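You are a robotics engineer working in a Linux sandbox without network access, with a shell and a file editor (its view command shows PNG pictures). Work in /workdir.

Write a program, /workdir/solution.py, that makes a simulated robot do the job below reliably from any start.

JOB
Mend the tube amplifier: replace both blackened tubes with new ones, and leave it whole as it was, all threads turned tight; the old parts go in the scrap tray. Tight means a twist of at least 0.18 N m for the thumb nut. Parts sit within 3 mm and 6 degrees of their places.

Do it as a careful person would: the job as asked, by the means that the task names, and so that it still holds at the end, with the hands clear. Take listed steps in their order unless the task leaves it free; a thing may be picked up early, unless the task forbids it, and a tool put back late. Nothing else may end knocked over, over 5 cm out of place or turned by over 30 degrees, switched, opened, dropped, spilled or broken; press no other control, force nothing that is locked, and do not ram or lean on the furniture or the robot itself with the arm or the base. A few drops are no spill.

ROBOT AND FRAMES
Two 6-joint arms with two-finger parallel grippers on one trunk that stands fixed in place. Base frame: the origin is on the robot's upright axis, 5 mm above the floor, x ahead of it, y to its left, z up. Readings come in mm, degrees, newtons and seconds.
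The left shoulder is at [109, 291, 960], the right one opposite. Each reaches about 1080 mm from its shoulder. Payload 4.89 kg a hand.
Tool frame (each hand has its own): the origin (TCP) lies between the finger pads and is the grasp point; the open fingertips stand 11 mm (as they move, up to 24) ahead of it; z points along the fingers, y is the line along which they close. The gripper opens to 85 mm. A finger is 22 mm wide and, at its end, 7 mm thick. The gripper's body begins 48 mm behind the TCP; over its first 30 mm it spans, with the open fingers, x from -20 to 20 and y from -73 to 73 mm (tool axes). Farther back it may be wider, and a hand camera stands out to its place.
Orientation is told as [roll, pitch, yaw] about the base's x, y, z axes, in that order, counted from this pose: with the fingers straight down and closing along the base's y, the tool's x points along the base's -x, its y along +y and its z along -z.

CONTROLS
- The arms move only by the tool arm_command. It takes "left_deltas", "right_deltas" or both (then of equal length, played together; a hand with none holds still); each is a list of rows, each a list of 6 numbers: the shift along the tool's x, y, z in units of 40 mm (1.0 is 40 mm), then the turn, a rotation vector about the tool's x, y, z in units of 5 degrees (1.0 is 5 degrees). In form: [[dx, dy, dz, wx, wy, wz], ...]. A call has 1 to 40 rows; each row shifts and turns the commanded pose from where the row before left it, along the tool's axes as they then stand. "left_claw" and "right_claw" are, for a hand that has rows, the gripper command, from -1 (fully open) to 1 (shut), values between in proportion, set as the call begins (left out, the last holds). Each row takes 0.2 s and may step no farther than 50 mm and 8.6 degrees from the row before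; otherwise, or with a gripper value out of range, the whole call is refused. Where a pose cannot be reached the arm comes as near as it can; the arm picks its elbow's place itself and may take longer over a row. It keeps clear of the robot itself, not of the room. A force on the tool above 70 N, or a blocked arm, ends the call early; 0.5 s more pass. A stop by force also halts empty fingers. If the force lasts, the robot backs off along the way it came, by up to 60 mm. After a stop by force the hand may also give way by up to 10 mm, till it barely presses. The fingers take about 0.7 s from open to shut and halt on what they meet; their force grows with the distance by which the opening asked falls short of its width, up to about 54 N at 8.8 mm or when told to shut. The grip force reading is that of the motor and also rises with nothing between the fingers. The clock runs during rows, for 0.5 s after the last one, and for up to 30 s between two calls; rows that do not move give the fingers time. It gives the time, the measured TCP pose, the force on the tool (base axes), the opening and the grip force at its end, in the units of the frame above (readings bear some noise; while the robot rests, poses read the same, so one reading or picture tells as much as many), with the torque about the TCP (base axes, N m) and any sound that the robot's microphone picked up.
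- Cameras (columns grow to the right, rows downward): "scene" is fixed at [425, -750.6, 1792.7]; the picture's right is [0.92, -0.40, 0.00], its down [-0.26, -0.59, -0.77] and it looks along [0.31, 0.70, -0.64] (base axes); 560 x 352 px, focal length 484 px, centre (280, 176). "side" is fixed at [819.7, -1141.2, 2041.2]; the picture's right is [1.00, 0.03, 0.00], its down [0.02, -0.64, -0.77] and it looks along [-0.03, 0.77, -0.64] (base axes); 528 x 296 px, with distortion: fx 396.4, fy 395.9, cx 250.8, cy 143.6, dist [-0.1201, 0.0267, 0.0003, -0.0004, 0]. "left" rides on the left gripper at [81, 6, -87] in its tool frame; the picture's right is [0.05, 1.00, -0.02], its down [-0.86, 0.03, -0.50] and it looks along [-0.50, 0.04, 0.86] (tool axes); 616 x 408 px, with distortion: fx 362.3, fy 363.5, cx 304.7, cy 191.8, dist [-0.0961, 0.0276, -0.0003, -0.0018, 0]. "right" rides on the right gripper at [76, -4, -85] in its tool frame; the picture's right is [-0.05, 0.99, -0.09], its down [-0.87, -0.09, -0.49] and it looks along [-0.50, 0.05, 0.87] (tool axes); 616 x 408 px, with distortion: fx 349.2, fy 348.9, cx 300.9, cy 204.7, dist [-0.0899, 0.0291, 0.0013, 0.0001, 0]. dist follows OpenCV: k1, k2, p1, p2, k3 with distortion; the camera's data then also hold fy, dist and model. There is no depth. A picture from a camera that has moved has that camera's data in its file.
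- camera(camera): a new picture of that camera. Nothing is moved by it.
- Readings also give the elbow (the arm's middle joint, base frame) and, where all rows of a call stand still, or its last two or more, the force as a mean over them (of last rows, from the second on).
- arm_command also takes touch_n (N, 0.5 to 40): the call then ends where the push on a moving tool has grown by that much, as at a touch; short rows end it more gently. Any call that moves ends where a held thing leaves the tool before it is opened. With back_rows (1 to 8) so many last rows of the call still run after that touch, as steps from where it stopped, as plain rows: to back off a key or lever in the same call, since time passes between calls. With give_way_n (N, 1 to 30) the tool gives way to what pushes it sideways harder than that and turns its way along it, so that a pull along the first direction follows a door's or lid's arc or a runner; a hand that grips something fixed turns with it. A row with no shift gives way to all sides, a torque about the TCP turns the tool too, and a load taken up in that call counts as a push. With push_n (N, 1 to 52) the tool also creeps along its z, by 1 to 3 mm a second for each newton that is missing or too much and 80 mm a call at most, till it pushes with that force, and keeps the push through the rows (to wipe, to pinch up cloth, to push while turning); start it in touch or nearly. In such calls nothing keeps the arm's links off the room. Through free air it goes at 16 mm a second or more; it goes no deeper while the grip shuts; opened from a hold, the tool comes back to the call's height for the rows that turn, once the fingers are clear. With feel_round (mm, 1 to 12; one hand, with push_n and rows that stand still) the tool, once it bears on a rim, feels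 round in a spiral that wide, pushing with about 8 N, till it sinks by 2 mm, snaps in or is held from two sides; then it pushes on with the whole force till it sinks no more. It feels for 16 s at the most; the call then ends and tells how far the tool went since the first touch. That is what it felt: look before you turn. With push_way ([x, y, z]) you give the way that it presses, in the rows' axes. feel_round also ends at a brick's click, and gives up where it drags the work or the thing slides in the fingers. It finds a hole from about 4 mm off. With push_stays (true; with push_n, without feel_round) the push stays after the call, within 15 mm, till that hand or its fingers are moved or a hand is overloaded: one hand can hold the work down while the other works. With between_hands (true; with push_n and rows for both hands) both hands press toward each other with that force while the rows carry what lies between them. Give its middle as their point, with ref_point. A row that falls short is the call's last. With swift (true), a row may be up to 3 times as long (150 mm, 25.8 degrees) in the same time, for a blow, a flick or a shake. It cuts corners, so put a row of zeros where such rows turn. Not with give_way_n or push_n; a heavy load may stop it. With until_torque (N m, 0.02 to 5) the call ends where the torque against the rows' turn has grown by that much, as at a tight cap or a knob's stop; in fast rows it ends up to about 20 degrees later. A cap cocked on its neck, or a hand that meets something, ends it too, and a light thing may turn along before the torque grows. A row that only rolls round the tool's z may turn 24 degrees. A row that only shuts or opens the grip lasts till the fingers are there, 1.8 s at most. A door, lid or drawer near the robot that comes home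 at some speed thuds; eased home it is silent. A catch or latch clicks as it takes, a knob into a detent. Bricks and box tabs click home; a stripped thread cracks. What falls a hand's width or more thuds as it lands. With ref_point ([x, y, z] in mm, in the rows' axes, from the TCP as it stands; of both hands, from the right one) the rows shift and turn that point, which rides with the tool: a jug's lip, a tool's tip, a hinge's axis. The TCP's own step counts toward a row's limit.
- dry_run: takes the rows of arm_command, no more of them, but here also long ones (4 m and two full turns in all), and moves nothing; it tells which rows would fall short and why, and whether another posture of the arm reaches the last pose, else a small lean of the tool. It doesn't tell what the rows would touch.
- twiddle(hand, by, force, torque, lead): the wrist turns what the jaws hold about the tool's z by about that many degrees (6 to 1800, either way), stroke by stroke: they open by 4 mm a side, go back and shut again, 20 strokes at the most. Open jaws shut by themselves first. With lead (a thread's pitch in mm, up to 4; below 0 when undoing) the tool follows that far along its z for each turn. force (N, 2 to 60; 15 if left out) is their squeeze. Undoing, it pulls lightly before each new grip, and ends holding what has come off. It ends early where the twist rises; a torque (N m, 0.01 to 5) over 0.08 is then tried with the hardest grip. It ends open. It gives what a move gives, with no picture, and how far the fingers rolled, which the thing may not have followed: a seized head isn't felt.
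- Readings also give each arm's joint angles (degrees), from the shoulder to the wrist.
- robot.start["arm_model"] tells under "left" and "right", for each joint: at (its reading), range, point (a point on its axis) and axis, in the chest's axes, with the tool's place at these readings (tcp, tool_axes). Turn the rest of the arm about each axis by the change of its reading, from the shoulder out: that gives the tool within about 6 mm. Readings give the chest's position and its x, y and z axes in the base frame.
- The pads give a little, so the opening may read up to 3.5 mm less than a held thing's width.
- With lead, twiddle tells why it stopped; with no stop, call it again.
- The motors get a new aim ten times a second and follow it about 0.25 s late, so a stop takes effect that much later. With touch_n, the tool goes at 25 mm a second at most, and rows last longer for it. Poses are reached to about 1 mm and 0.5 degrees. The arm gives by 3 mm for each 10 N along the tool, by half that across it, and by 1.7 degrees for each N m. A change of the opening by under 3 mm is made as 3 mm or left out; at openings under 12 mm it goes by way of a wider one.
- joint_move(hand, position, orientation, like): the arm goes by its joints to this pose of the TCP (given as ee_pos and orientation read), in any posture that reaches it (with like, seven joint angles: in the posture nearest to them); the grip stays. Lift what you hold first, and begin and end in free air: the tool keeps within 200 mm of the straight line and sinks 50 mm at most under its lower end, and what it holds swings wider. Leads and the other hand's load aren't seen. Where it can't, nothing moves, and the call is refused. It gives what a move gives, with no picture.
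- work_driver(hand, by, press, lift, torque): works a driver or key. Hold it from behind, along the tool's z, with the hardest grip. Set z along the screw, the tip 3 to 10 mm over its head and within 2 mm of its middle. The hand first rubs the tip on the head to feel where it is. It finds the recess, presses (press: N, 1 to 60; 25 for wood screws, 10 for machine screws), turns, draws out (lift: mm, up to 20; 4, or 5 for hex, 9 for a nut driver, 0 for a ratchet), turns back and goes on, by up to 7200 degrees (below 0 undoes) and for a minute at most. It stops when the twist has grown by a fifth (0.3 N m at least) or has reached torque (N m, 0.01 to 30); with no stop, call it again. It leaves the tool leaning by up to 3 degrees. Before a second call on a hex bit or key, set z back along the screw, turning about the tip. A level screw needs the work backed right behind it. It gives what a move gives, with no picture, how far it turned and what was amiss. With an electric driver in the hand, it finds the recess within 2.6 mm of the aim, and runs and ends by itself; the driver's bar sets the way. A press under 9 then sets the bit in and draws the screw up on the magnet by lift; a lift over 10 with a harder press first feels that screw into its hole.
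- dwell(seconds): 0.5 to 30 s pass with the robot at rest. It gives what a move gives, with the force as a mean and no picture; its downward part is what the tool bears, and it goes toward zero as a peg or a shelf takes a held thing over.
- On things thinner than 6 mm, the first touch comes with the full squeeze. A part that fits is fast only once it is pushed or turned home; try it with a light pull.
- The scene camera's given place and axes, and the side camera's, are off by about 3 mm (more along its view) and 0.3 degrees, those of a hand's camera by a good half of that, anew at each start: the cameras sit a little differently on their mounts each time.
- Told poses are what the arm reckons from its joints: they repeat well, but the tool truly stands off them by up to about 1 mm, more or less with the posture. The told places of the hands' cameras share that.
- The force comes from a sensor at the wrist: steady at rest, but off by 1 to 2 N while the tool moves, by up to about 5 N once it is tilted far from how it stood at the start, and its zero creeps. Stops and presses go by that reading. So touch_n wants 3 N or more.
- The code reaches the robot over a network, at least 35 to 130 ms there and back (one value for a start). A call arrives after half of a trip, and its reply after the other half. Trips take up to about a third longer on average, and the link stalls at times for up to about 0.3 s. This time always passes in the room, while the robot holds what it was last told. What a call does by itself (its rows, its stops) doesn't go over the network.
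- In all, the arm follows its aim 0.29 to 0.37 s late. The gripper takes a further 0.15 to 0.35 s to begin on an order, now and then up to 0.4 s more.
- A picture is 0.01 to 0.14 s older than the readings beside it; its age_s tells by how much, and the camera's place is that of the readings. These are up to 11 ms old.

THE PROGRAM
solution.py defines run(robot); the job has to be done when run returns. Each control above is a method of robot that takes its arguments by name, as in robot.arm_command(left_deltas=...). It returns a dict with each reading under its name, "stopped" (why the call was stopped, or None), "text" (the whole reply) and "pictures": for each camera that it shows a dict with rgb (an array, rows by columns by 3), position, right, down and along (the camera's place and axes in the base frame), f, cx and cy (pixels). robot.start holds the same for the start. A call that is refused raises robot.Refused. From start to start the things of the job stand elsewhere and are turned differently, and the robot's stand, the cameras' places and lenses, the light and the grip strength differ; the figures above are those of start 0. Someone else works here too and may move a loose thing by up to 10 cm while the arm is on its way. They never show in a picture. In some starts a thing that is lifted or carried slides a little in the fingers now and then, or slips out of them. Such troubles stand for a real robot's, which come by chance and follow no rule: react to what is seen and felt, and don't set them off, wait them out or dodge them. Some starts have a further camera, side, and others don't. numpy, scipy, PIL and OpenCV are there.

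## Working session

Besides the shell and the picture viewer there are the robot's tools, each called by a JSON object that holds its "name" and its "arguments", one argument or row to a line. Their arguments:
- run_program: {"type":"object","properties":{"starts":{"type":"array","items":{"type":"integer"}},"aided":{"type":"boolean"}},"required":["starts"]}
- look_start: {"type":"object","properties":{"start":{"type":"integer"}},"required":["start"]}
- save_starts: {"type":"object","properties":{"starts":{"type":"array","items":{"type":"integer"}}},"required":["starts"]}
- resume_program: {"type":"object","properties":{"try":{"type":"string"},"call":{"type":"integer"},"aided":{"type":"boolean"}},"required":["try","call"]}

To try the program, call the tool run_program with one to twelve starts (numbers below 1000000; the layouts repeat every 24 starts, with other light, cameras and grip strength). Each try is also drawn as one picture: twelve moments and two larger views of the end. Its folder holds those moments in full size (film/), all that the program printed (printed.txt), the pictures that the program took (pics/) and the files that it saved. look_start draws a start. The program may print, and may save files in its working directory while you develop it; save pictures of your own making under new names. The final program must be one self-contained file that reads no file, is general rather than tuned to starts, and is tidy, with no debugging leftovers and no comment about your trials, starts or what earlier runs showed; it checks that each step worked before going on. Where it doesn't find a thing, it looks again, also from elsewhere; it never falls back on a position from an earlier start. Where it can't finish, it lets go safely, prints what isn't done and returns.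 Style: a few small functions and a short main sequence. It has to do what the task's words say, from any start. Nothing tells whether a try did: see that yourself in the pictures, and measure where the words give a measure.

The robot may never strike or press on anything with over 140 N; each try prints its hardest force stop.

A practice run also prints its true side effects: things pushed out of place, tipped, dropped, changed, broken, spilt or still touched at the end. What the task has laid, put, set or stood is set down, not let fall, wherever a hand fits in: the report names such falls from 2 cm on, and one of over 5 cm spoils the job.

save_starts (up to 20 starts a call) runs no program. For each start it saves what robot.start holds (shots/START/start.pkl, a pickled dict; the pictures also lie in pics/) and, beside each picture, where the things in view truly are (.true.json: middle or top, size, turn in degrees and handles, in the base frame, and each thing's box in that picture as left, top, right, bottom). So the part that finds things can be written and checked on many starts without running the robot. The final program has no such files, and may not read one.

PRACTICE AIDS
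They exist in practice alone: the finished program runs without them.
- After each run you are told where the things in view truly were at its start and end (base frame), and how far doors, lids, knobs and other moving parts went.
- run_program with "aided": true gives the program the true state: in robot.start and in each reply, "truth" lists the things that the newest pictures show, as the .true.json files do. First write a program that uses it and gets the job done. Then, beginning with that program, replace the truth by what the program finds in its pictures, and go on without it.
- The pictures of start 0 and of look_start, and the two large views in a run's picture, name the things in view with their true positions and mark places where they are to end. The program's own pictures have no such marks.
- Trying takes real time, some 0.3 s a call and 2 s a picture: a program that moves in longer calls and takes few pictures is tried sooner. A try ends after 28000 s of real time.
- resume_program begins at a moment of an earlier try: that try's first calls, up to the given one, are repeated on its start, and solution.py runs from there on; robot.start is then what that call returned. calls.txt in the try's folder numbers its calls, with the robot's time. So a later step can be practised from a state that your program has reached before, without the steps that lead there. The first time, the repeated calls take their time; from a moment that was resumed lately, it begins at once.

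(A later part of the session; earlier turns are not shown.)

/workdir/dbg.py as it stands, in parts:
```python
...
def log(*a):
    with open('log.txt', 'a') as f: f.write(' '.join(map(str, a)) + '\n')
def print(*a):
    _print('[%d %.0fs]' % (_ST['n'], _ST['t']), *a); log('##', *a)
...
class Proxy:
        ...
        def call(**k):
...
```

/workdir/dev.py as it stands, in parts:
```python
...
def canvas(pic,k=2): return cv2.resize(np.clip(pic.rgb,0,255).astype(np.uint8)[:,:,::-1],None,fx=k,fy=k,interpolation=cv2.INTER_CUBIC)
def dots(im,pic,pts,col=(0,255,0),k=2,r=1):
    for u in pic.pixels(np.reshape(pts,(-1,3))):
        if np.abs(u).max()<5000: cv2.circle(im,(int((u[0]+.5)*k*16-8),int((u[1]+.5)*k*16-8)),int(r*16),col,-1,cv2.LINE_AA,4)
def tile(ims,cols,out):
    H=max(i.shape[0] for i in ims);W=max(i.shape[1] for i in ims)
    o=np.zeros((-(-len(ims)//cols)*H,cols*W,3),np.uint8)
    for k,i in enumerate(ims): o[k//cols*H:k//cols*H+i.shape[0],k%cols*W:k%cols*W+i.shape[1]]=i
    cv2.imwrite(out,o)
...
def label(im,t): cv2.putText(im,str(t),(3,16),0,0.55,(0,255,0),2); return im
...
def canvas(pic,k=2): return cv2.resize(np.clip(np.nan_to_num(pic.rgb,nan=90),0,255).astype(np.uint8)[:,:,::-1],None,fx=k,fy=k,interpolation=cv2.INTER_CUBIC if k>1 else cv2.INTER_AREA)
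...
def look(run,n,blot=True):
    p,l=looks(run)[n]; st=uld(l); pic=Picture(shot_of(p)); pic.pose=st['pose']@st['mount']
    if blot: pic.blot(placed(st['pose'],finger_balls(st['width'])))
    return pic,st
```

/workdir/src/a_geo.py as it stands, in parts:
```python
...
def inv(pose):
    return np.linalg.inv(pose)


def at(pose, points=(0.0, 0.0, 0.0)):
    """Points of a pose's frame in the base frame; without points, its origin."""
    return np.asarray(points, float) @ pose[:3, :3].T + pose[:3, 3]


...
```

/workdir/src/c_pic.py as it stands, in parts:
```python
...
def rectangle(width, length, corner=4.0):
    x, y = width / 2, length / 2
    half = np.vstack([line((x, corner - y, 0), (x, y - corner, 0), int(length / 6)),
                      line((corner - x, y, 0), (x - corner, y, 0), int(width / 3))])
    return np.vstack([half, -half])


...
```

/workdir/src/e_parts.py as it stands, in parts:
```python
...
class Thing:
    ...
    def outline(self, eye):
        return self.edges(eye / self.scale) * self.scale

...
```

{"name": "run_program", "arguments": {
  "starts": [0,6],
  "aided": true
}}

```text
start 0: the program ran to its end; ended at 566 s after 260 calls; force stops 0; side effects: wj tube is still touched; picture: runs/015_start0/film.png
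truly, at the start (base frame, mm): tube cage middle [843.0, 258.0, 846.0], turned -73.0 degrees; red-based tube middle [838.0, 67.0, 787.0], turned -53.0 degrees; red-based tube middle [931.0, -25.0, 759.0], turned -101.0 degrees; thumb nut middle [826.0, 316.0, 905.0], turned -73.0 degrees; thumb nut middle [860.0, 200.0, 906.0], turned -165.0 degrees; blackened tube middle [836.0, 283.0, 839.0], turned -73.0 degrees; blackened tube middle [851.0, 233.0, 839.0], turned -73.0 degrees; scrap tray top [743.0, 63.0, 748.0], turned 93.0 degrees
truly, at the end (base frame, mm): tube retainer middle [810.0, 510.0, 748.0], turned 17.0 degrees; tube cage middle [758.0, 756.0, 787.0], turned -28.0 degrees; red-based tube middle [879.0, -156.0, 798.0], turned 108.0 degrees; red-based tube middle [841.0, 258.0, 839.0], turned -155.0 degrees; thumb nut middle [709.0, 533.0, 750.0], turned 174.0 degrees; thumb nut middle [713.0, 660.0, 741.0], turned 130.0 degrees; blackened tube middle [744.0, 40.0, 763.0], turned 84.0 degrees; blackened tube middle [745.0, 87.0, 763.0], turned -78.0 degrees; scrap tray top [743.0, 63.0, 748.0], turned 93.0 degrees; teal band t-shirt middle [825.0, -351.0, 767.0], its own corners (two of the hem, then the upper outer ends) [[746.0, -360.0, 736.0], [818.0, -347.0, 736.0], [880.0, -446.0, 736.0], [766.0, -277.0, 736.0]], the middle of its top edge [910.0, -368.0, 740.0], 20% lying open; scrap tray middle [743.0, 63.0, 759.0], turned 93.0 degrees; folded teal t-shirt middle [1071.0, -385.0, 745.0], turned -88.0 degrees; folded teal t-shirt middle [1073.0, -388.0, 766.0], turned -85.0 degrees; repair board middle [799.0, 280.0, 746.0], turned -87.0 degrees
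[255 555s] Trying anew: the tube does not go into its socket
[260 566s] FAILED ine 1259, in run
    action(bench, part)
    ~~~~~~^^^^^^^^^^^^^
  File "solution.py", line 1178, in mount
    bring(bench, part, lambda: bench.seats(part))
    ~~~~~^^^^^^^^^^^^^^^^^^^^^^^^^^^^^^^^^^^^^^^^
  File "solution.py", line 1146, in bring
    recover(bench)
    ~~~~~~~^^^^^^^
  File "solution.py", line 1127, in recover
    put(bench, hand, bench.best_place(hand, part, hand.hold, bench.free_places(part))[1])
    ~~~^^^^^^^^^^^^^^^^^^^^^^^^^^^^^^^^^^^^^^^^^^^^^^^^^^^^^^^^^^^^^^^^^^^^^^^^^^^^^^^^^^
  File "solution.py", line 1112, in put
    raise Trouble("the %s does not come to rest where it should" % part.name)
<run_path>.Trouble: the new tube does not come to rest where it should

start 6: the program ran to its end; ended at 1290 s after 582 calls; force stops 0; side effects: wj tube was dropped, not set down; picture: runs/015_start6/film.png
truly, at the start (base frame, mm): tube cage middle [706.0, 427.0, 851.0], turned -79.0 degrees; red-based tube middle [863.0, 295.0, 762.0], turned -4.0 degrees; red-based tube middle [831.0, 121.0, 760.0], turned -85.0 degrees; thumb nut middle [695.0, 486.0, 910.0], turned 131.0 degrees; thumb nut middle [717.0, 368.0, 911.0], turned 47.0 degrees; blackened tube middle [701.0, 452.0, 844.0], turned -79.0 degrees; blackened tube middle [711.0, 401.0, 844.0], turned -79.0 degrees; scrap tray top [674.0, 207.0, 753.0], turned 52.0 degrees
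truly, at the end (base frame, mm): tube cage middle [706.0, 426.0, 851.0], turned -80.0 degrees; red-based tube middle [701.0, 452.0, 844.0], turned -102.0 degrees; red-based tube middle [825.0, 296.0, 764.0], turned -138.0 degrees; thumb nut middle [695.0, 485.0, 910.0], turned 25.0 degrees; thumb nut middle [717.0, 368.0, 910.0], turned -27.0 degrees; blackened tube middle [689.0, 225.0, 768.0], turned -138.0 degrees; blackened tube middle [663.0, 190.0, 768.0], turned -123.0 degrees; scrap tray top [675.0, 207.0, 753.0], turned 52.0 degrees; amplifier chassis middle [694.0, 463.0, 832.0], turned -79.0 degrees
[249 531s] Trying anew: the tube does not go into its socket
[279 589s] Trying anew: the tube does not go into its socket
[327 677s] Trying anew: the new tube is not seen in the fingers
[349 722s] Trying anew: the new tube is not seen in the fingers
[397 826s] Trying anew: the retainer bar is not seen in the fingers
[581 1287s] done to step 11
```

```bash
cd /workdir; cat > lg.py <<'E'
#!/usr/bin/env python3
# lg.py run from to : compact log between two call numbers
import sys,re
a,b=int(sys.argv[2]),int(sys.argv[3]); n=0
for l in open(f'/workdir/runs/{sys.argv[1]}/log.txt'):
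    m=re.match(r'(\d+) ',l)
    if m: n=int(m[1])
    if a<=n<=b and ' camera ' not in l and '/rest/' not in l:
        l=re.sub(r'stopped in row (\d+) \(\w+ hand\): (the force on the tool changed|.{0,40}).*?(the measured one|$)',lambda m:f'STOP{m[1]} '+('' if 'changed' in m[2] else m[2]),l.rstrip())
        l=re.sub(r' cpu0\.\d','',l); l=re.sub(r'\s+',' ',l).replace('[ ','[').replace(' ]',']').replace("'",'').replace('travel/travel','travel').replace('z[0. 0. 1.]','')
        if 'T' not in sys.argv[4:]: l=re.sub(r' T \[.*?\]','',l)
        l=re.sub(r'^(\d+) [\d.]+ (\w+/)*(\w+/\w+)',r'\1 \3',l)
        print(l[:260])
E
chmod +x lg.py; grep "STEP" runs/015_start6/log.txt; ./lg.py 015_start6 149 172 | head -40; ./lg.py 015_start6 222 250
```

```text
==== STEP 0 park thumb nut call 15 t 42.8
==== STEP 1 park thumb nut call 72 t 168.3
==== STEP 2 park cage call 124 t 282.8
==== STEP 3 park retainer bar call 140 t 320.0
==== STEP 4 scrap blackened tube call 154 t 347.7
==== STEP 5 scrap blackened tube call 177 t 391.5
==== STEP 6 mount new tube call 225 t 481.4
==== STEP 7 mount new tube call 312 t 646.5
==== STEP 8 mount retainer bar call 382 t 794.5
==== STEP 9 mount cage call 426 t 874.2
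==== STEP 10 mount thumb nut call 449 t 922.0
==== STEP 11 mount thumb nut call 515 t 1101.4
149 put/move l 2 -> [640.2 667.7 813.] [-0.1 -0.5 10.6] F [0.2 0.5 -0.4] w 21.3 g 48.2
150 put/lower l 27 {touch_n: 4} -> [638.4 667.5 774.5] [0.1 0. 10.6] F [0.1 0.8 0.4] w 21.3 g 48.2 STOP12 
151 release/grip l 1 W28.3 -> [638.4 667.4 774.5] [0.1 0. 10.6] F [0.4 0.6 0.1] w 27.9 g 0.1
152 rise/move l 4 -> [638.5 667.4 814.5] [0.1 0. 10.6] F [-0.2 1.1 -0.4] w 27.9 g 0.1
153 release/move l 3 -> [638.4 667.1 849.5] [0.1 0. 10.6] F [0.3 0.2 -0.3] w 27.9 g 0.1
 refit retainer bar 1.00 [638.7 667.4 759.1] y-79.4 z[0. -0. 1.]
==== STEP 4 scrap blackened tube call 154 t 347.7
155 view/travel l 19 W85.0 -> [626.2 192.9 962.4] [0.2 -0.2 10.6] F [0.5 0.8 -0.4] w 85.2 g 0.0
 spot scrap tray True [675.1 207.1 779.6] y52.1 
157 view/travel l 9 W85.0 -> [690.7 443.4 994.6] [-0.2 -0.3 -44.3] F [-0.2 0.6 -0.2] w 85.2 g 0.1
159 view/travel l 15 W85.0 -> [702.6 422.9 994.7] [0.1 0. 65.9] F [0. 1.4 -0.1] w 85.2 g 0.1
 refit chassis 0.82 [706.2 426.4 799.] y10.8 
 refit chassis 0.83 [706.6 427. 799.] y10.8 
 measure_chassis [706.3 426.7 799.2] y10.7  cpu1.6
 plan blackened tube left slant 55 take [-12.5 54. 105.3] put [-32.7 13.1 -19.5] at [647.5 205.8 769.5] y142.1 z[0.79 -0.61 0.]
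161 approach/travel l 10 W38.7 -> [712.3 360.5 929.7] [-0.2 -55.1 91.] F [-2.2 0. 2.2] w 39.3 g 0.1
 refit blackened tube 0.65 [711.4 399.8 823.3] y18.6 z[0.01 -0.12 0.99]
 plan blackened tube left slant 55 take [-12.5 54. 105.3] put [-32.7 13.1 -19.5] at [647.5 205.8 769.5] y142.1 z[0.79 -0.61 0.]
163 take/travel l 3 W38.7 -> [710.5 388.7 904.1] [-0.1 -55.1 90.9] F [-1.3 -0.1 2.] w 39.3 g 0.1
164 take/lower l 11 {touch_n: 4} -> [711.6 389.3 870.] [-0.1 -55.1 90.4] F [-2.2 0. 3.3] w 39.3 g 0.1
165 settle/move l 2 -> [710.7 389.8 869.] [0.2 -54.6 90.7] F [-1.9 -0.1 2.7] w 39.3 g 0.1
166 settle/move l 2 -> [711.7 389.5 868.8] [-0.1 -55.1 90.9] F [-1.8 0. 2.3] w 39.3 g 0.1
167 settle/move l 2 -> [711.3 388.5 869.2] [-0.1 -55.1 90.9] F [-2. 0.2 2.1] w 39.3 g 0.0
168 take/grip l 1 W21.7 -> [711.3 388.5 869.2] [-0.1 -55.1 90.8] F [2. -0.7 1.9] w 27.9 g 48.3
169 rise/move l 2 -> [710.8 388.5 904.] [0. -55.1 90.8] F [-2. -0.3 1.] w 27.9 g 48.0 pop
170 put/travel l 24 -> [685. 176.1 822.5] [-0.3 35. -38.1] F [-1.5 1.5 2.8] w 27.9 g 47.9
 refit blackened tube 0.84 [30.5 -0. 38.4] y-0.0 z[-0.8 -0.01 -0.6]
 refit blackened tube 0.81 [30.2 -0. 38.8] y-0.1 z[-0.79 -0. -0.61]
 refit blackened tube 0.75 [31. -0. 36.7] y-0.0 z[-0.85 0. -0.53]
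 check_hold True hold [12.2 -0.3 47.5] y0.4 z[-0.8 0. -0.6] cpu1.0
172 put/move l 2 -> [685. 176.9 822.] [0.1 37.2 -37.9] F [-1.5 1. 3.1] w 27.9 g 48.2
222 release/grip l 1 W35.7 -> [709.2 209.5 787.] [0.4 37.1 -38.5] F [-1.6 0.3 4.1] w 36.0 g 0.1
223 rise/move l 4 -> [709.5 209.6 826.8] [0.3 37.1 -38.5] F [-1.9 0.7 2.9] w 36.0 g 0.1
224 release/move l 3 -> [725.7 196.2 854.6] [0.4 37.1 -38.5] F [-1.8 1.1 4.] w 36.0 g 0.0
 refit blackened tube 0.89 [671.6 238.7 767.4] y140.8 z[0.78 -0.62 0.06]
==== STEP 6 mount new tube call 225 t 481.4
226 view/travel l 12 W85.0 -> [691. 441.6 996.1] [-0.1 0.3 -44.1] F [0.1 0.1 0.6] w 85.2 g 0.0
228 view/travel l 15 W85.0 -> [702.7 423.3 996.4] [-0.2 -0.1 65.7] F [0.6 0.5 0.2] w 85.2 g 0.1
 refit chassis 0.91 [706. 426.5 799.5] y10.8 
 refit chassis 0.90 [706.6 426.9 799.1] y10.8 
 measure_chassis [706.2 426.6 799.3] y10.7  cpu1.5
 plan new tube left slant 75 take [-19.8 2.7 -7.5] put [74.8 9.2 2.5] at [701.4 452. 821.1] y-159.3 
230 approach/travel l 11 W38.7 -> [890.2 291. 842.3] [-0.2 16. -8.2] F [-0.9 1.3 1.7] w 38.4 g 0.0
 refit new tube 0.79 [842.3 292.3 761.1] y-3.6 z[0.99 -0.05 -0.14]
 plan new tube left slant 75 take [-24.3 -7.4 -7.9] put [70.6 38.8 12.4] at [701.4 452. 821.1] y-139.3 
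232 take/travel l 3 W38.7 -> [886.8 293. 806.8] [-11. 18.3 -6.3] F [-0.4 0.4 1.2] w 38.4 g 0.0
233 take/lower l 20 {touch_n: 4} -> [887.5 293.4 769.6] [-10.9 19. -5.8] F [-0.5 0. 3.] w 38.4 g 0.1 STOP14 
234 settle/move l 2 -> [887.5 293.3 772.5] [-10.9 19. -5.8] F [-0.2 1.1 1.3] w 38.4 g 0.2
235 settle/move l 2 -> [887.1 292.3 772.4] [-10.9 19. -5.8] F [-0.3 1. 1.] w 38.4 g 0.1
236 settle/move l 2 -> [887.7 293.3 772.8] [-11.4 19. -6.5] F [0.5 -0.4 1.4] w 38.4 g 0.1
237 take/grip l 1 W21.7 -> [887.6 293.3 772.7] [-11.4 19.1 -6.4] F [0.5 0.1 1.5] w 28.8 g 37.7
238 rise/move l 5 -> [887.1 292.9 812.5] [-11.3 18.3 -6.4] F [-0.1 0.6 0.6] w 28.8 g 37.2
239 put/travel l 23 -> [686.9 440.8 899.5] [5.5 -78.7 34.7] F [-0.9 -1.8 -2.8] w 28.5 g 37.7
 refit new tube 0.81 [41.3 -0.5 21.6] y-5.7 z[-0.99 0.01 -0.11]
 refit new tube 0.65 [40.8 -0.6 22.6] y-3.9 z[-0.99 0.02 -0.13]
 refit new tube 0.80 [42.1 -0.4 21.] y-10.7 z[-1. 0.01 -0.07]
 check_hold True hold [16.8 -0.2 43.5] y-5.9 z[-0.99 0.01 -0.11]
241 put/move l 2 -> [689.3 441.1 898.9] [5.9 -83.9 34.2] F [-1.2 -2. -2.6] w 28.5 g 37.5
242 enter/lower l 8 {touch_n: 4} -> [688.2 441.3 882.2] [3.3 -83.4 36.8] F [-0.7 -1.3 -2.4] w 28.5 g 37.0
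243 settle/move l 2 -> [688.1 441.3 882.2] [6.7 -83.1 33.4] F [-0.7 -1.2 -2.2] w 28.5 g 37.5
244 settle/move l 2 -> [688.2 441.3 881.] [5.8 -83.8 34.8] F [-0.5 -1.7 -2.4] w 28.5 g 36.9
245 settle/move l 2 -> [689.4 441.1 881.8] [3.3 -83.4 36.7] F [-1. -1.1 -3.2] w 28.5 g 37.2
246 enter/lower l 11 {touch_n: 4} -> [682.8 440.1 886.8] [0.5 -83.8 39.6] F [-0.8 -1.6 -3.6] w 28.5 g 36.9 STOP5 the arm was blocked (forearm on somethin
247 enter/press l 10 {push_n: 10, feel_round: 4} -> [677. 438.9 886.8] [-4.7 -84.5 44.8] F [-0.6 -1.3 -3.3] w 28.5 g 37.0 STOP10 the arm was blocked (forearm on somethin
 TEXT left joints allow a turn about the tools z of: [180.0, -170.0] | the left tool went since the first touch: [-5.4, -1.1, 10.3] | the left forearm leant on something, up to 80 N | hardest press of base, trunk or arm so far: 78 N | stops so far: 2 | STOP10 
248 fasten/press l 10 {push_n: 35} -> [669.7 437.4 886.1] [-9.2 -85. 49.3] F [-1.5 -1.2 -3.6] w 28.5 g 36.8 STOP5 the arm was blocked (forearm on somethin
249 rise/move l 9 {touch_n: 5} -> [669.7 437.4 892.] [-9.4 -85. 49.5] F [-0.8 -1.9 -3.3] w 28.5 g 37.3
## Trying anew: the tube does not go into its socket
250 rise/move l 5 -> [668.8 437.6 926.8] [-9.3 -85. 49.4] F [-1. -1.2 -3.5] w 28.5 g 37.4
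```

```bash
cd /workdir && ./lg.py 015_start6 173 177 | head -8; ./lg.py 015_start6 184 221 | grep -v "settle/\|view/travel\|release\|refit chassis"; echo ......; ./lg.py 015_start6 262 312 | grep -v "settle/\|view/travel\|release\|refit chassis"
```

```text
173 put/lower l 27 {touch_n: 4} -> [685.8 177. 780.2] [0.1 37.1 -37.4] F [-2. 0.5 4.7] w 27.9 g 47.9 STOP15 
174 release/grip l 1 W35.7 -> [685.8 177. 780.2] [0.1 37.1 -37.4] F [-1.7 0.3 3.8] w 36.0 g 0.0
175 rise/move l 4 -> [685.6 176.8 820.] [0.1 37.1 -37.4] F [-1.6 0.4 3.5] w 36.0 g 0.1
176 release/move l 3 -> [701.8 164. 847.7] [0.1 37.1 -37.4] F [-2.1 0.7 3.2] w 36.0 g 0.1
 refit blackened tube 0.92 [647.7 205.3 767.6] y146.9 z[0.79 -0.61 0.02]
==== STEP 5 scrap blackened tube call 177 t 391.5
 spot scrap tray False 
 spot scrap tray False 
 spot scrap tray False 
 spot scrap tray False 
 spot scrap tray False 
 spot scrap tray False 
 spot scrap tray False 
 spot scrap tray False 
 spot scrap tray False 
 spot scrap tray False 
 spot scrap tray False 
 spot scrap tray True [673.7 207.2 780.2] y52.0 
 measure_chassis [706. 426.7 799.4] y10.7  cpu1.7
 plan blackened tube left slant 45 take [-11.1 -43.9 -105.7] put [-30.2 14. -22.6] at [672. 239. 770.1] y142.0 z[0.77 -0.6 0.21]
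212 approach/travel l 22 W38.7 -> [688.5 485.3 936.8] [-0.3 -45.3 -68.8] F [2. -0.1 -4.8] w 38.4 g 0.0
 refit blackened tube 0.76 [701.5 452. 822.] y14.7 z[-0. 0.01 1.]
 plan blackened tube left slant 45 take [-11.1 -43.9 -105.7] put [-30.2 14. -22.6] at [672. 239. 770.1] y142.0 z[0.77 -0.6 0.21]
214 take/travel l 3 W38.7 -> [697.5 462.4 906.5] [0.1 -44.8 -69.6] F [0.8 -0.3 -4.2] w 38.4 g 0.0
215 take/lower l 11 {touch_n: 4} -> [697.6 462.4 871.9] [0.1 -44.8 -69.6] F [1.1 -0.6 -4.2] w 38.4 g 0.0
216 take/grip l 1 W21.7 -> [697.4 462.3 872.] [0.1 -44.8 -69.1] F [1.1 -0.5 -3.8] w 27.9 g 47.9
217 rise/move l 2 -> [697.8 462.8 906.7] [0.1 -44.8 -69.] F [0.8 -0.4 -4.3] w 27.9 g 48.0 pop
218 put/travel l 20 -> [707.2 208.6 831.7] [0.1 33.2 -38.6] F [-1.6 0. 3.4] w 27.9 g 47.8
 refit blackened tube 0.82 [26.7 -0.3 44.] y0.3 z[-0.65 0.02 -0.76]
 refit blackened tube 0.83 [26.6 -0.4 44.3] y0.3 z[-0.65 0.01 -0.76]
 refit blackened tube 0.49 [32.8 -1.1 37.7] y0.4 z[-0.78 0.01 -0.62]
 check_hold True hold [8.6 0.2 50.9] y-0.2 z[-0.65 -0.01 -0.76]
220 put/move l 2 -> [710.1 209.5 829.9] [0.8 37.7 -37.8] F [-2.2 0. 3.8] w 27.9 g 47.8
221 put/lower l 27 {touch_n: 4} -> [709.2 209.6 787.] [0.3 37.1 -38.] F [-2. 0.4 4.7] w 27.9 g 47.9 STOP15 
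......
262 take/travel l 3 W38.7 -> [741.8 -14. 806.2] [-11. 23.6 -25.5] F [-0.2 0.8 2.3] w 38.7 g 0.0
263 take/lower l 19 {touch_n: 4} -> [742.5 -14.3 769.4] [-10.9 23.6 -25.5] F [-0.6 0.7 3.4] w 38.7 g 0.0 STOP14 
267 take/grip l 1 W21.7 -> [742.8 -13.8 772.2] [-11. 23.6 -25.5] F [-1.7 0.1 2.9] w 28.5 g 47.3
268 rise/move l 5 -> [742.9 -13.7 812.1] [-10.9 23.6 -25.5] F [-1.2 0.3 1.7] w 28.5 g 47.1
269 put/travel l 22 -> [686.6 441.5 903.3] [-0.3 -65.1 41.1] F [-0.8 -1.7 -2.3] w 28.5 g 47.4
 refit new tube 0.69 [36.9 -0.2 34.7] y-0.2 z[-0.91 0.01 -0.42]
 refit new tube 0.73 [36.6 -0.3 35.1] y-0.0 z[-0.91 0.01 -0.42]
 refit new tube 0.68 [38.2 0.4 30.7] y-0.2 z[-0.94 -0.01 -0.33]
 check_hold True hold [16.3 0.3 48.] y-1.5 z[-0.91 -0. -0.42]
271 put/move l 2 -> [689.7 440.5 904.4] [2.2 -65. 38.8] F [-1. -1.1 -2.9] w 28.5 g 47.1
272 enter/lower l 8 {touch_n: 4} -> [689.2 441.2 886.5] [1.6 -64.5 39.4] F [-0.8 -1.8 -2.6] w 28.5 g 46.7
276 enter/lower l 10 {touch_n: 4} -> [689.4 441.5 881.3] [0.9 -65. 40.1] F [-0.5 -1.7 -0.8] w 28.5 g 47.5 STOP4 
277 enter/press l 10 {push_n: 10, feel_round: 4} -> [689.5 441.9 870.8] [1.3 -66.6 39.8] F [0.2 -0.7 -0.7] w 28.5 g 46.5 STOP10 it sank and bears again, or is held from
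 TEXT left joints allow a turn about the tools z of: [190.0, -150.0] | the left tool went since the first touch: [0.6, 0.5, -10.6] | hardest press of base, trunk or arm so far: 78 N | stops so far: 3 | STOP10 it sank and bears again, or is held from
278 fasten/press l 10 {push_n: 35} -> [689. 441.4 869.] [0.3 -68.5 40.9] F [1.3 0.3 36.] w 28.5 g 47.0 snap
279 rise/move l 9 {touch_n: 5} -> [689.2 441.5 869.1] [0.4 -68.1 40.9] F [1.2 -0.3 22.] w 28.5 g 47.1
## Trying anew: the tube does not go into its socket
280 rise/move l 5 -> [690.9 441.6 894.6] [1.4 -66.5 39.7] F [-0.3 -1.8 -3.] w 28.5 g 47.5 pop
281 put/travel l 22 -> [740.7 -15.8 820.7] [-0.3 24.1 -20.] F [-1.4 0.5 1.9] w 28.5 g 46.7
 refit new tube 0.82 [36.8 -0.1 34.] y-0.1 z[-0.9 0.01 -0.44]
 refit new tube 0.82 [36.7 -0.1 34.3] y0.1 z[-0.9 0.01 -0.44]
 refit new tube 0.74 [37.3 -0.1 33.4] y-0.3 z[-0.9 0.01 -0.43]
 check_hold True hold [14.4 0.5 48.1] y-1.3 z[-0.9 -0.01 -0.44]
283 put/move l 2 -> [740.7 -17. 819.8] [-0.3 24.6 -20.] F [-0.8 1.1 1.9] w 28.5 g 47.3
284 put/lower l 27 {touch_n: 4} -> [740.9 -16.4 770.7] [-0.4 25.3 -20.] F [-0.9 0.5 2.9] w 28.5 g 47.4 STOP20 
286 rise/move l 4 -> [740.5 -16.3 811.1] [-0.3 24.3 -20.] F [-1.1 0.5 2.7] w 36.0 g 0.0
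 refit new tube 0.67 [694.8 -3.1 754.2] y139.1 z[0.93 -0.35 0.02]
289 rise/move r 5 -> [469.2 -400.2 1239.6] [0. 0. 0.] F [-0.6 0.7 -0.2] w 85.2 g 0.0
 plan new tube left slant 65 take [-24.2 -8.9 -4.5] put [58.9 35. 19.1] at [701.4 452. 821.1] y-139.3 
290 approach/travel l 3 W38.7 -> [754.2 -16.7 843.6] [-11.2 21.8 -25.5] F [-1. 0.5 2.2] w 38.7 g 0.0
 refit new tube 0.64 [695. -3.2 754.4] y151.3 z[0.95 -0.32 0.04]
 plan new tube left slant 65 take [-22.6 -9.7 -2.8] put [58.9 35. 19.1] at [701.4 452. 821.1] y-139.3 
292 take/travel l 3 W38.7 -> [740.9 -14.8 807.8] [-10.7 22.1 -23.3] F [-1. 0. 1.8] w 38.7 g 0.1
293 take/lower l 20 {touch_n: 4} -> [740.1 -16.6 769.4] [-10.6 22.1 -22.8] F [-0.9 0.3 2.9] w 38.7 g 0.1 STOP16 
297 take/grip l 1 W21.7 -> [739.7 -14.7 771.4] [-10.7 22.1 -23.3] F [-0.6 0.2 2.4] w 28.5 g 48.2
298 rise/move l 5 -> [740. -14.7 811.6] [-10.7 22.1 -23.3] F [-0.9 0.3 1.5] w 28.5 g 47.6
299 put/travel l 22 -> [686.9 441.9 902.] [0.5 -64.9 40.5] F [-0.8 -0.8 -2.2] w 28.5 g 48.5
 refit new tube 0.84 [36.6 0.1 32.6] y0.2 z[-0.93 -0. -0.37]
 refit new tube 0.60 [32.6 5.7 38.6] y0.1 z[-0.89 -0.01 -0.45]
 refit new tube 0.71 [36.9 0.1 31.5] y0.2 z[-0.94 -0.01 -0.34]
 check_hold True hold [17. -0.1 46.] y0.6 z[-0.93 0. -0.37]
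301 put/move l 2 -> [689. 440.9 902.6] [-0.8 -68.4 41.7] F [-0.8 -1.4 -2.6] w 28.5 g 47.9
302 enter/lower l 8 {touch_n: 4} -> [687.9 441.1 883.8] [-0.8 -68.3 41.7] F [-1. -1.5 -2.6] w 28.5 g 47.8
306 enter/lower l 10 {touch_n: 4} -> [688.6 441.2 869.] [-0.6 -68.5 41.5] F [-0.6 0. -0.8] w 28.5 g 48.5 STOP8 
307 fasten/press l 10 {push_n: 35} -> [688.1 441.1 867.1] [-1.1 -70.5 42.] F [-0.2 5.2 31.2] w 28.5 g 48.3 snap
308 rise/move l 9 {touch_n: 5} -> [688.1 441. 867.1] [-1. -70.6 42.] F [-1.5 -1.2 1.2] w 28.5 g 48.1 STOP1 
310 rise/move l 4 -> [688.3 441.4 906.5] [-1. -70.6 42.] F [-0.3 -1.6 -3.1] w 36.0 g 0.0
 refit new tube 0.76 [701.8 453.2 820.9] y-137.3 z[-0.02 -0.02 1.]
==== STEP 7 mount new tube call 312 t 646.5
```

```bash
cd /workdir && ./lg.py 015_start6 316 426 | grep -v "settle/\|view/travel\|release\|refit chassis\|rise/move\|take/travel\|put/move" | cut -c1-170; cat > vl.py <<'E'
#!/usr/bin/env python3
# vl.py run scale cols call... : pictures with believed outlines
from dev import *
k=float(sys.argv[2]); ims=[]
for n in sys.argv[4:]:
    run=sys.argv[1]
    if ':' in n: run,n=n.split(':')
    p,st=look(run,int(n),False); im=canvas(p,k)
    for t in st['things']+[st['chassis']]:
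        pose=st['pose']@inv(st['hold']) if t is st['part'] else t.pose
        e=rectangle(*t.size[:2]) if isinstance(t,Tray) else t.outline(at(inv(pose),at(p.pose)))
        dots(im,p,at(pose,e.mean(1)),(0,255,0) if t is st['part'] else (255,0,255),k,.7)
    ims.append(label(im,f'{run[4:]} {n}'))
tile(ims,int(sys.argv[3]),'v/a.png')
E
python vl.py 015_start6 0.8 3 318 327 349 397 300 419
```

```text
 measure_chassis [706.1 426.4 799.4] y10.7  cpu1.5
 plan new tube left slant 55 take [-3.3 -31.9 83.9] put [-12.5 54. 105.3] at [710.9 401. 821.2] y-89.3 
317 approach/travel l 12 W38.7 -> [835.3 162.9 843.3] [0.2 32. 83.9] F [-0.1 0.8 -1.7] w 38.7 g 0.0
 refit new tube 0.78 [833.2 97.4 755.4] y-95.9 z[0.06 1. 0.06]
 plan new tube left slant 55 take [-1.5 -31.7 87.1] put [-12.5 54. 105.3] at [710.9 401. 821.2] y-89.3 
320 take/lower l 19 {touch_n: 4} -> [836.1 143.7 768.] [-0.1 31.8 86.6] F [0.7 -0.6 -1.3] w 38.7 g 0.1 STOP14 
324 take/grip l 1 W21.7 -> [835.4 145.3 770.5] [0. 32.2 86.6] F [0.8 -0.5 -1.4] w 27.9 g 47.5
326 put/travel l 21 -> [710.7 389.5 905.1] [-0.2 -54.7 90.5] F [-2.1 0.6 2.7] w 27.9 g 37.4
 refit new tube 0.49 [35.1 5.6 36.5] y-0.1 z[-0.84 -0.04 -0.54]
 refit new tube 0.54 [36.3 5.7 37.7] y0.0 z[-0.71 -0.02 -0.71]
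 refit new tube 0.54 [32.5 5.6 33.7] y0.0 z[-0.88 -0.05 -0.47]
 check_hold False hold [12. -0.7 48.7] y0.1 z[-0.81 0. -0.58]
## Trying anew: the new tube is not seen in the fingers
329 put/travel l 30 -> [753.8 -13. 815.4] [0. 35.3 -109.6] F [-1.3 0. 0.4] w 27.9 g 37.6
 refit new tube 0.79 [33.2 -0.2 36.8] y-0.0 z[-0.78 0.01 -0.62]
 refit new tube 0.78 [32.7 -0.3 37.4] y0.0 z[-0.77 0.01 -0.63]
 refit new tube 0.70 [32. -0.2 34.7] y0.0 z[-0.88 -0. -0.48]
 check_hold True hold [8.1 0.2 48.9] y-0.6 z[-0.78 -0.01 -0.62] cpu1.0
332 put/lower l 28 {touch_n: 4} -> [754. -12.5 766.] [0. 38.6 -109.6] F [-0.7 0.6 1.8] w 27.9 g 37.5 STOP19 
 refit new tube 0.91 [769.1 31.4 755.3] y71.3 z[-0.34 -0.94 0.01]
 plan new tube left slant 55 take [-8.2 33.5 -75.3] put [-12.5 54. 105.3] at [710.9 401. 821.2] y-89.3 
339 approach/travel l 2 W38.7 -> [746.4 -32.4 837.3] [0.1 34.8 -110.1] F [-1.2 -0.1 0.5] w 38.7 g 0.2
 refit new tube 0.88 [769.4 31.3 754.5] y70.5 z[-0.34 -0.94 0.03]
 plan new tube left slant 55 take [-7.6 32.5 -76.] put [-12.5 54. 105.3] at [710.9 401. 821.2] y-89.3 
342 take/lower l 20 {touch_n: 4} -> [753.4 -13.7 765.7] [0.1 33.2 -110.] F [-0.9 0.7 2.2] w 38.7 g 0.4 STOP15 
346 take/grip l 1 W21.7 -> [753.5 -13.8 768.] [-0.5 33.7 -110.3] F [-1.4 0.2 1.3] w 27.9 g 47.6
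348 put/travel l 30 -> [709.5 389.4 902.3] [0.2 -54.5 90.2] F [-1.8 0.2 2.2] w 27.9 g 47.9
 refit new tube 0.48 [33.7 4.7 33.] y-0.8 z[-0.89 0.02 -0.46]
 refit new tube 0.54 [30.3 3.3 41.9] y-0.9 z[-0.81 -0.03 -0.59]
 refit new tube 0.53 [34.7 4.5 33.4] y-1.3 z[-0.91 -0.05 -0.4]
 check_hold False hold [11.9 -0.5 48.2] y-0.5 z[-0.81 0.01 -0.58]
## Trying anew: the new tube is not seen in the fingers
351 put/travel l 30 -> [755.2 -12.4 816.6] [0. 35.3 -109.3] F [-0.5 -0.2 0.] w 27.9 g 47.8
 refit new tube 0.87 [32.5 -0. 36.9] y-0.7 z[-0.81 0. -0.58]
 refit new tube 0.88 [32.4 -0. 37.] y-0.7 z[-0.81 0. -0.59]
 refit new tube 0.81 [33. -0. 35.3] y-0.8 z[-0.85 0. -0.52]
 check_hold True hold [11. -0. 48.] y-0.6 z[-0.81 0. -0.59] cpu1.0
354 put/lower l 28 {touch_n: 4} -> [754.5 -11.4 768.] [-0.6 35.8 -110.] F [-1.4 -0.1 1.5] w 27.9 g 47.4 STOP20 
 refit new tube 0.87 [769.9 33.6 756.] y68.3 z[-0.34 -0.94 0.04]
 plan new tube left slant 55 take [-7.5 32.1 -76.] put [-12.5 54. 105.3] at [710.9 401. 821.2] y-89.3 
360 approach/travel l 2 W38.7 -> [747.2 -29.2 839.7] [0.1 33.2 -109.7] F [-1. -0.1 0.8] w 38.7 g 0.1
 refit new tube 0.88 [769.9 33.5 755.6] y69.0 z[-0.34 -0.94 0.06]
 plan new tube left slant 55 take [-7.1 31.1 -76.5] put [-12.5 54. 105.3] at [710.9 401. 821.2] y-89.3 
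363 take/lower l 19 {touch_n: 4} -> [754.3 -11.5 765.6] [0. 31.8 -109.6] F [-1. -0.1 1.7] w 38.7 g 0.1 STOP16 
367 take/grip l 1 W21.7 -> [754.3 -11.6 768.3] [0. 31.8 -109.6] F [-1.1 -0.6 1.2] w 27.9 g 48.1
369 put/travel l 30 -> [712.5 388.9 904.5] [0.3 -55. 90.2] F [-1.5 -0.3 2.3] w 27.9 g 48.3
 refit new tube 0.65 [30.3 7.3 42.] y0.0 z[-0.8 -0.02 -0.6]
 refit new tube 0.65 [29.9 7.4 42.5] y-0.1 z[-0.79 -0.02 -0.62]
 refit new tube 0.50 [34.9 5.8 32.8] y0.0 z[-0.89 0.01 -0.45]
 check_hold True hold [15.1 6.1 49.9] y1.8 z[-0.79 0.02 -0.62]
372 enter/lower l 8 {touch_n: 4} -> [717.3 386. 887.5] [-2.1 -52. 92.7] F [-2. -0.4 1.5] w 27.9 g 47.8
375 enter/lower l 10 {touch_n: 4} -> [717.1 386.1 883.] [-2.1 -52. 92.2] F [-1.8 -0.3 3.9] w 27.9 g 47.7 STOP4 
376 enter/press l 10 {push_n: 10, feel_round: 4} -> [723.1 382.3 872.7] [-4.7 -52.6 94.1] F [-2.3 0.1 3.3] w 27.9 g 47.9 STOP10 it sank and bears again, or is held from
 TEXT left joints allow a turn about the tools z of: [280.0, -70.0] | the left tool went since the first touch: [5.4, -3.8, -10.0] | hardest press of base, trunk or arm s
377 fasten/press l 10 {push_n: 35} -> [725.5 381.1 872.3] [-5.3 -54.2 94.7] F [-6. -0.2 36.2] w 27.9 g 48.1
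 refit new tube 0.66 [708.4 402.1 820.4] y-83.3 z[0.02 -0.01 1.]
==== STEP 8 mount retainer bar call 382 t 794.5
 measure_chassis [706. 426.6 799.2] y10.7  cpu1.6
 plan retainer bar left slant 0 take [-0.1 0.3 -24.8] put [0. 0. 88.2] at [706. 426.6 897.7] y10.7 
387 approach/travel l 10 W33.3 -> [638.6 667.3 850.1] [0.1 -0.1 10.8] F [-0.4 0.3 0.] w 33.6 g 0.1
 refit retainer bar 1.00 [638.8 667.1 759.] y-79.4 z[0. -0. 1.]
 plan retainer bar left slant 0 take [-0.1 0.3 -24.7] put [0. 0. 88.2] at [706. 426.6 897.7] y10.7 
390 take/lower l 19 {touch_n: 4} -> [638.7 666.7 772.6] [0.3 0.3 10.3] F [-0.7 0.1 1.3] w 33.6 g 0.4 STOP15 
394 take/grip l 1 W14.3 -> [639.3 666.5 774.3] [-0.1 0.2 10.3] F [-0.1 0.8 0.7] w 21.3 g 48.1
396 put/travel l 16 -> [706.9 426.5 956.1] [-0.5 -0.2 100.5] F [-0.2 0.5 0.1] w 21.3 g 48.6
 refit retainer bar 0.57 [0.2 0. 15.] y-90.0 z[-0.01 -0.01 -1.]
 refit retainer bar 0.54 [0.1 0.1 14.4] y-90.1 z[0.01 -0. -1.]
 refit retainer bar 0.58 [0.2 0. 15.1] y-90.0 z[-0.01 -0.01 -1.]
 check_hold False hold [0.7 0.4 15.5] y-90.3 z[0.01 -0. -1.]
## Trying anew: the retainer bar is not seen in the fingers
399 put/travel l 15 -> [640. 666.7 813.7] [-0.2 0.2 10.4] F [0. 0.1 0.] w 21.3 g 48.1
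 refit retainer bar 0.70 [-0. 0. 14.9] y-90.0 z[0. -0.01 -1.]
 refit retainer bar 0.67 [-0. 0.1 14.2] y-90.1 z[0.02 -0. -1.]
 refit retainer bar 0.71 [0. -0. 15.2] y-89.9 z[-0. -0.01 -1.]
 check_hold True hold [-0.1 -0. 15.2] y-89.9 z[0.01 0. -1.]
402 put/lower l 27 {touch_n: 4} -> [639.8 667.7 774.4] [-0.4 0.1 10.9] F [-0.1 1.1 1.] w 21.3 g 48.2 STOP13 
 refit retainer bar 1.00 [639.7 667.3 759.1] y-79.1 
 plan retainer bar left slant 0 take [-0.3 0. -24.4] put [0. 0. 88.2] at [706. 426.6 897.7] y10.7 
408 approach/travel l 2 W33.3 -> [639.9 667.5 850.7] [0.1 -0.1 11.] F [0.2 0.4 0.] w 33.9 g 0.0
 refit retainer bar 1.00 [639.7 667.2 759.] y-79.1 
 plan retainer bar left slant 0 take [-0.3 0. -24.5] put [0. 0. 88.2] at [706. 426.6 897.7] y10.7 
411 take/lower l 19 {touch_n: 4} -> [639.9 667.3 772.5] [-0.1 0.5 10.9] F [-0.1 -0.3 2.] w 33.9 g 0.0 STOP14 
413 take/grip l 1 W14.3 -> [639.8 667. 775.1] [-0.3 -0.1 10.9] F [-0.1 0.1 0.8] w 21.3 g 47.8
415 put/travel l 16 -> [707. 426. 958.] [-0.2 -0.7 100.9] F [0. 0.2 0.4] w 21.3 g 47.9
 refit retainer bar 0.62 [0.1 0. 15.5] y-89.9 z[-0.02 -0. -1.]
 refit retainer bar 0.61 [0. 0.1 15.4] y-89.9 z[-0.01 -0. -1.]
 refit retainer bar 0.61 [0.2 0. 15.6] y-89.9 z[-0.02 -0. -1.]
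 check_hold True hold [-0. -0.2 15.5] y-89.9 z[0. 0.02 -1.]
418 enter/lower l 7 {touch_n: 4} -> [705.7 425.7 944.7] [-0.4 -1.1 100.9] F [-0.4 0.3 0.5] w 21.3 g 48.1
422 enter/lower l 14 {touch_n: 4} -> [706.4 426.9 914.7] [0. -0.9 100.9] F [0. 0.7 0.9] w 21.3 g 48.6 STOP12 
 refit retainer bar 0.86 [706. 427.1 897.8] y10.9 
==== STEP 9 mount cage call 426 t 874.2Traceback (most recent call last):
  File "/workdir/vl.py", line 8, in <module>
    p,st=look(run,int(n),False); im=canvas(p,k)
         ~~~~^^^^^^^^^^^^^^^^^^
  File "/workdir/dev.py", line 42, in look
    p,l=looks(run)[n]; st=uld(l); pic=Picture(shot_of(p)); pic.pose=st['pose']@st['mount']
        ~~~~~~~~~~^^^
KeyError: 419
```

```bash
cd /workdir && python vl.py 015_start6 0.8 3 327 330 382 397 300 426
```

```text
(no output)
```

View /workdir/v/a.png

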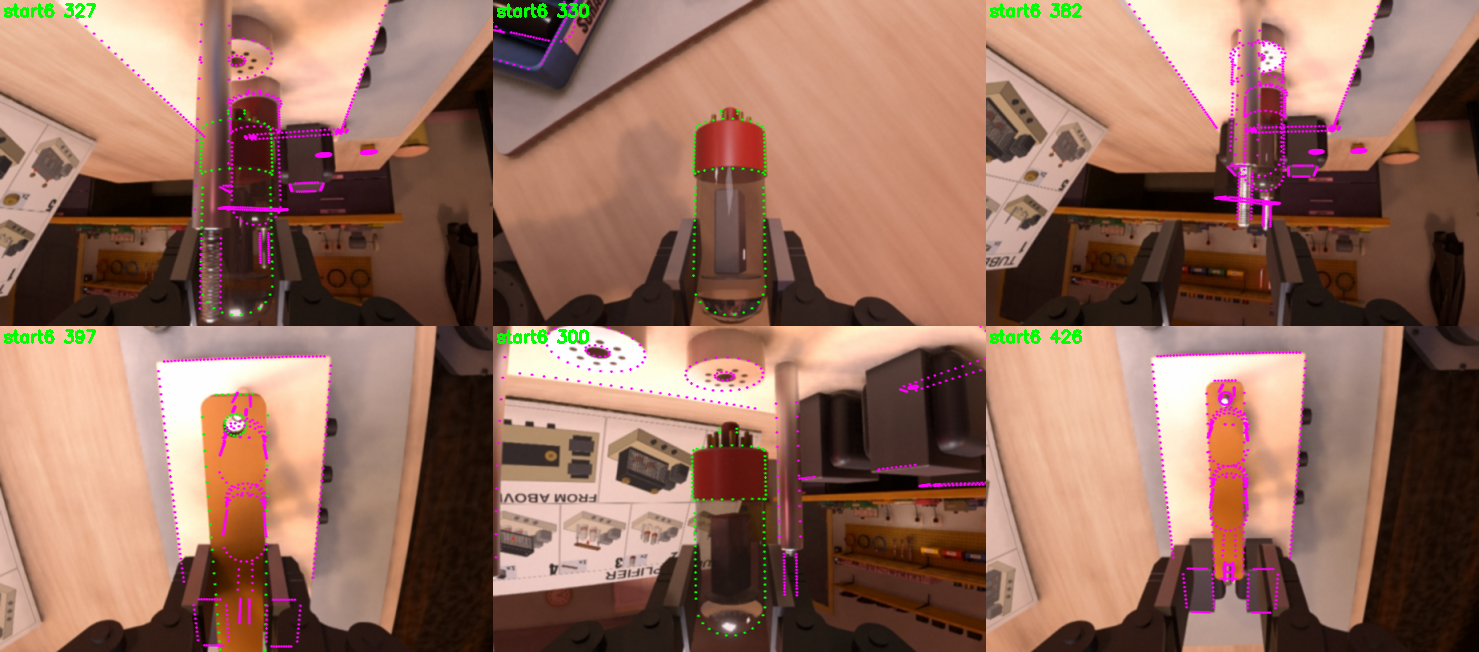

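```bash
cd /workdir && ./lg.py 015_start6 438 515 T | grep -v "settle/\|view/travel\|release\|refit chassis\|take/travel\|put/move\|fasten/grip" | cut -c1-250; tail -3 runs/015_start6/printed.txt
```

```text
438 put/travel l 19 -> [706.4 426. 1033.8] [-0.2 0.2 -79.3] F [0. 0.5 -1.2] T [-0.07, -0.01, 0.0] w 54.0 g 48.6
 refit cage 0.65 [-0.3 0.1 -0.3] y89.9 z[0. 0. -1.]
 refit cage 0.33 [0.1 1.1 -0.9] y90.1 z[0.09 -0. -1.]
 refit cage 0.34 [0.1 -1.4 -0.] y89.8 z[-0.12 -0. -0.99]
 check_hold True hold [-0.1 0.3 -0.3] y89.9 z[0. 0. -1.]
441 enter/lower l 27 {touch_n: 4} -> [706.2 427.3 920.7] [0.2 0. -79.3] F [0. 0.6 -0.9] T [-0.07, 0.01, -0.01] w 54.0 g 48.7
445 enter/lower l 11 {touch_n: 4} -> [705.9 426. 903.6] [0.2 0. -79.8] F [-0.2 0.2 -1.6] T [-0.02, -0.04, 0.0] w 54.0 g 48.5 STOP10 
447 rise/move l 4 -> [706.1 426.1 943.4] [0.2 0. -79.8] F [-0.1 0.6 0.1] T [-0.08, -0.02, -0.01] w 61.2 g 0.1
 refit cage 0.88 [706.1 425.9 903.4] y10.3 
==== STEP 10 mount thumb nut call 449 t 922.0
 measure_chassis [706.1 426.7 799.3] y10.7  cpu1.6
 plan thumb nut left slant 0 take [0.2 -0.1 7.9] put [0. 0. 3.5] at [717.3 367.8 916.] y100.7 
454 approach/travel l 15 W37.1 -> [483.4 789.1 841.2] [-0.4 0.1 62.8] F [0. 0.5 0.5] T [-0.07, 0.0, 0.0] w 36.9 g 0.0
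 refit thumb nut 0.75 [484.5 790.1 753.5] y86.8 z[-0. -0. 1.]
 plan thumb nut left slant 0 take [0.2 -0.1 1.9] put [0. 0. 3.5] at [717.3 367.8 916.] y100.7 
457 take/lower l 19 {touch_n: 4} -> [485.1 789.9 763.5] [0.1 -0.3 56.7] F [0.1 0.6 1.8] T [-0.13, 0.05, -0.01] w 36.9 g 0.0 STOP15 
461 take/grip l 1 W18.1 -> [485.2 789.8 765.9] [0.1 -0.3 56.7] F [-0.2 0.4 1.] T [-0.08, -0.04, -0.01] w 26.1 g 60.7
462 rise/move l 5 -> [485.2 790.2 806.] [0.1 -0.3 56.7] F [0.6 0.3 0.] T [-0.04, 0.09, -0.02] w 26.1 g 60.9
463 put/travel l 19 -> [716.4 367.8 959.9] [-0.1 -0.2 10.6] F [0. 0.6 0.1] T [-0.09, -0.01, 0.0] w 26.1 g 60.9
 refit thumb nut 0.97 [0.3 0.1 12.2] y89.9 z[0.01 0. -1.]
 refit thumb nut 0.97 [-0.4 0. 13.] y89.9 z[0.04 0. -1.]
 refit thumb nut 0.97 [0.9 0.1 11.4] y89.9 z[-0. 0. -1.]
 check_hold True hold [-0.1 -0.4 12.2] y89.9 z[0. 0.01 -1.]
466 fasten/spin l 7 -> [718.8 366.9 958.1] [-0.3 -0.7 166.9] F [-0.1 0.2 0.2] T [-0.03, -0.03, 0.0] w 24.9 g 54.7
470 fasten/lower l 11 {touch_n: 4} -> [716.5 368.2 935.1] [0.2 0.6 167.] F [0.6 0.6 0.8] T [0.02, 0.06, 0.02] w 24.9 g 53.9 STOP9 
471 fasten/spin l 40 {push_n: 6} -> [716.7 368. 933.9] [0.5 0. -144.9] F [0.6 0.3 5.3] T [0.0, 0.32, 0.03] w 24.3 g 36.6
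472 fasten/spin l 1 {push_n: 6} -> [716.7 368. 933.9] [0.6 0.2 -153.1] F [-0.1 0.3 7.1] T [0.02, 0.3, 0.02] w 24.3 g 37.3
473 rise/move l 9 {touch_n: 5} -> [716.7 368. 933.9] [0.5 0.2 -153.1] F [-0.7 0.7 0.2] T [-0.1, -0.01, -0.01] w 24.3 g 36.2 STOP9 
475 fasten/spin l 14 -> [716.7 368.3 934.1] [0.2 0.7 167.4] F [0.2 0.9 0.4] T [-0.14, 0.03, 0.0] w 33.9 g 0.0
477 fasten/spin l 14 {until_torque: 0.1} -> [716.9 368. 932.8] [0.5 -0.1 -152.8] F [0.3 0.8 0.5] T [-0.08, -0.05, 0.01] w 24.9 g 16.2
479 fasten/spin l 14 -> [716.9 368.3 932.6] [0.4 0.4 167.5] F [-0.3 0.7 0.3] T [-0.1, -0.06, -0.01] w 33.9 g 0.1
481 fasten/spin l 14 {until_torque: 0.1} -> [716.9 368.1 931.7] [0.4 0.1 -152.8] F [1. 0.7 0.7] T [-0.05, 0.0, 0.0] w 25.2 g 16.6
483 fasten/spin l 14 -> [716.9 368.1 931.2] [0.4 0.7 167.7] F [0.2 0.5 0.3] T [-0.07, 0.02, -0.01] w 34.5 g 0.1
485 fasten/spin l 40 {until_torque: 0.1} -> [716.7 368. 930.2] [0.4 -0.2 -144.5] F [0.3 0. 0.5] T [0.07, 0.11, -0.02] w 25.5 g 22.8
486 fasten/spin l 1 {until_torque: 0.1} -> [716.6 368. 930.2] [0.5 0. -152.3] F [0.3 -0.5 1.3] T [0.04, 0.11, 0.01] w 25.5 g 22.5
488 fasten/spin l 14 -> [716.6 367.6 931.] [0.2 0.7 167.3] F [-0.7 0.2 0.5] T [-0.03, -0.1, -0.01] w 34.5 g 0.0
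490 fasten/spin l 40 {until_torque: 0.1} -> [716.8 368.3 930.1] [0.4 0. -144.7] F [-0.4 0.2 -1.7] T [-0.03, 0.08, -0.03] w 25.5 g 22.9
491 fasten/spin l 1 {until_torque: 0.1} -> [716.9 368.3 930.1] [0.4 0. -152.2] F [-0.3 -0.7 -2.3] T [0.05, -0.02, -0.01] w 25.5 g 23.7
493 fasten/spin l 14 -> [716.8 368. 931.4] [0.2 0.6 167.4] F [0.2 0.4 0.6] T [-0.06, 0.0, 0.0] w 34.8 g 0.0
495 fasten/spin l 14 {until_torque: 0.1} -> [716.7 368.3 930.1] [0.5 0.1 -153.1] F [-0.1 1.2 3.4] T [-0.11, -0.01, -0.02] w 26.1 g 23.0
497 fasten/spin l 14 -> [716.5 368. 929.8] [0.3 0.3 167.4] F [-0.2 0.6 0.9] T [-0.09, -0.05, 0.0] w 34.8 g 0.0
499 fasten/spin l 40 {until_torque: 0.1} -> [716.9 368.2 928.8] [0.4 0. -144.8] F [-1.3 0.7 0.9] T [-0.05, -0.07, 0.01] w 25.5 g 23.3
500 fasten/spin l 1 {until_torque: 0.1} -> [716.9 368.2 928.8] [0.4 0. -152.6] F [-0.8 -0.1 -1.6] T [-0.02, -0.13, -0.01] w 25.5 g 23.2
502 fasten/spin l 14 -> [716.7 368.2 929.7] [0.4 0.5 167.3] F [0. 0.3 0.8] T [-0.04, -0.01, -0.01] w 34.8 g 0.2
504 fasten/spin l 40 {until_torque: 0.1} -> [716.8 368. 928.3] [0.5 -0.2 -144.8] F [-0.3 -0.4 -1.6] T [0.02, -0.07, -0.01] w 25.5 g 22.5
505 fasten/spin l 1 {until_torque: 0.1} -> [716.8 368. 928.3] [0.6 0. -152.5] F [-1.9 0.5 -2.3] T [-0.07, -0.15, 0.0] w 25.5 g 23.0
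507 fasten/spin l 14 -> [716.6 368.3 929.3] [0.2 0.7 167.7] F [0.1 0.1 1.2] T [-0.02, 0.0, -0.01] w 34.5 g 0.1
509 fasten/spin l 40 {until_torque: 0.1} -> [716.7 368.1 929.2] [-0.2 0.3 92.2] F [0.2 -0.2 1.] T [0.02, 0.02, -0.2] w 24.0 g 14.0 STOP12 the torque grew by the amount asked; the
511 put/fasten l 1 {by: 360, force: 30, torque: 0.26, lead: 1.0} -> [716.7 368.2 929.3] [-0.1 0.4 86.4] F [-0.7 0.4 0.4] T [-0.05, -0.12, 0.0] w 36.0 g 0.0 the twist at the wrist rose to the torque asked for
 TEXT hardest press of base, trunk or arm so far: 78 N | stops so far: 3 | fingers rolled: 0.0 | strokes: 2 | stopped: the twist at the wrist rose to the torque asked for
513 rise/move l 4 -> [716.3 368. 969.3] [-0.1 0.4 86.4] F [-0.1 0.2 0.8] T [-0.04, -0.02, -0.01] w 32.1 g 0.1
 refit thumb nut 0.96 [717. 367.7 916.] y106.7 
==== STEP 11 mount thumb nut call 515 t 1101.4
[349 722s] Trying anew: the new tube is not seen in the fingers
[397 826s] Trying anew: the retainer bar is not seen in the fingers
[581 1287s] done to step 11
```

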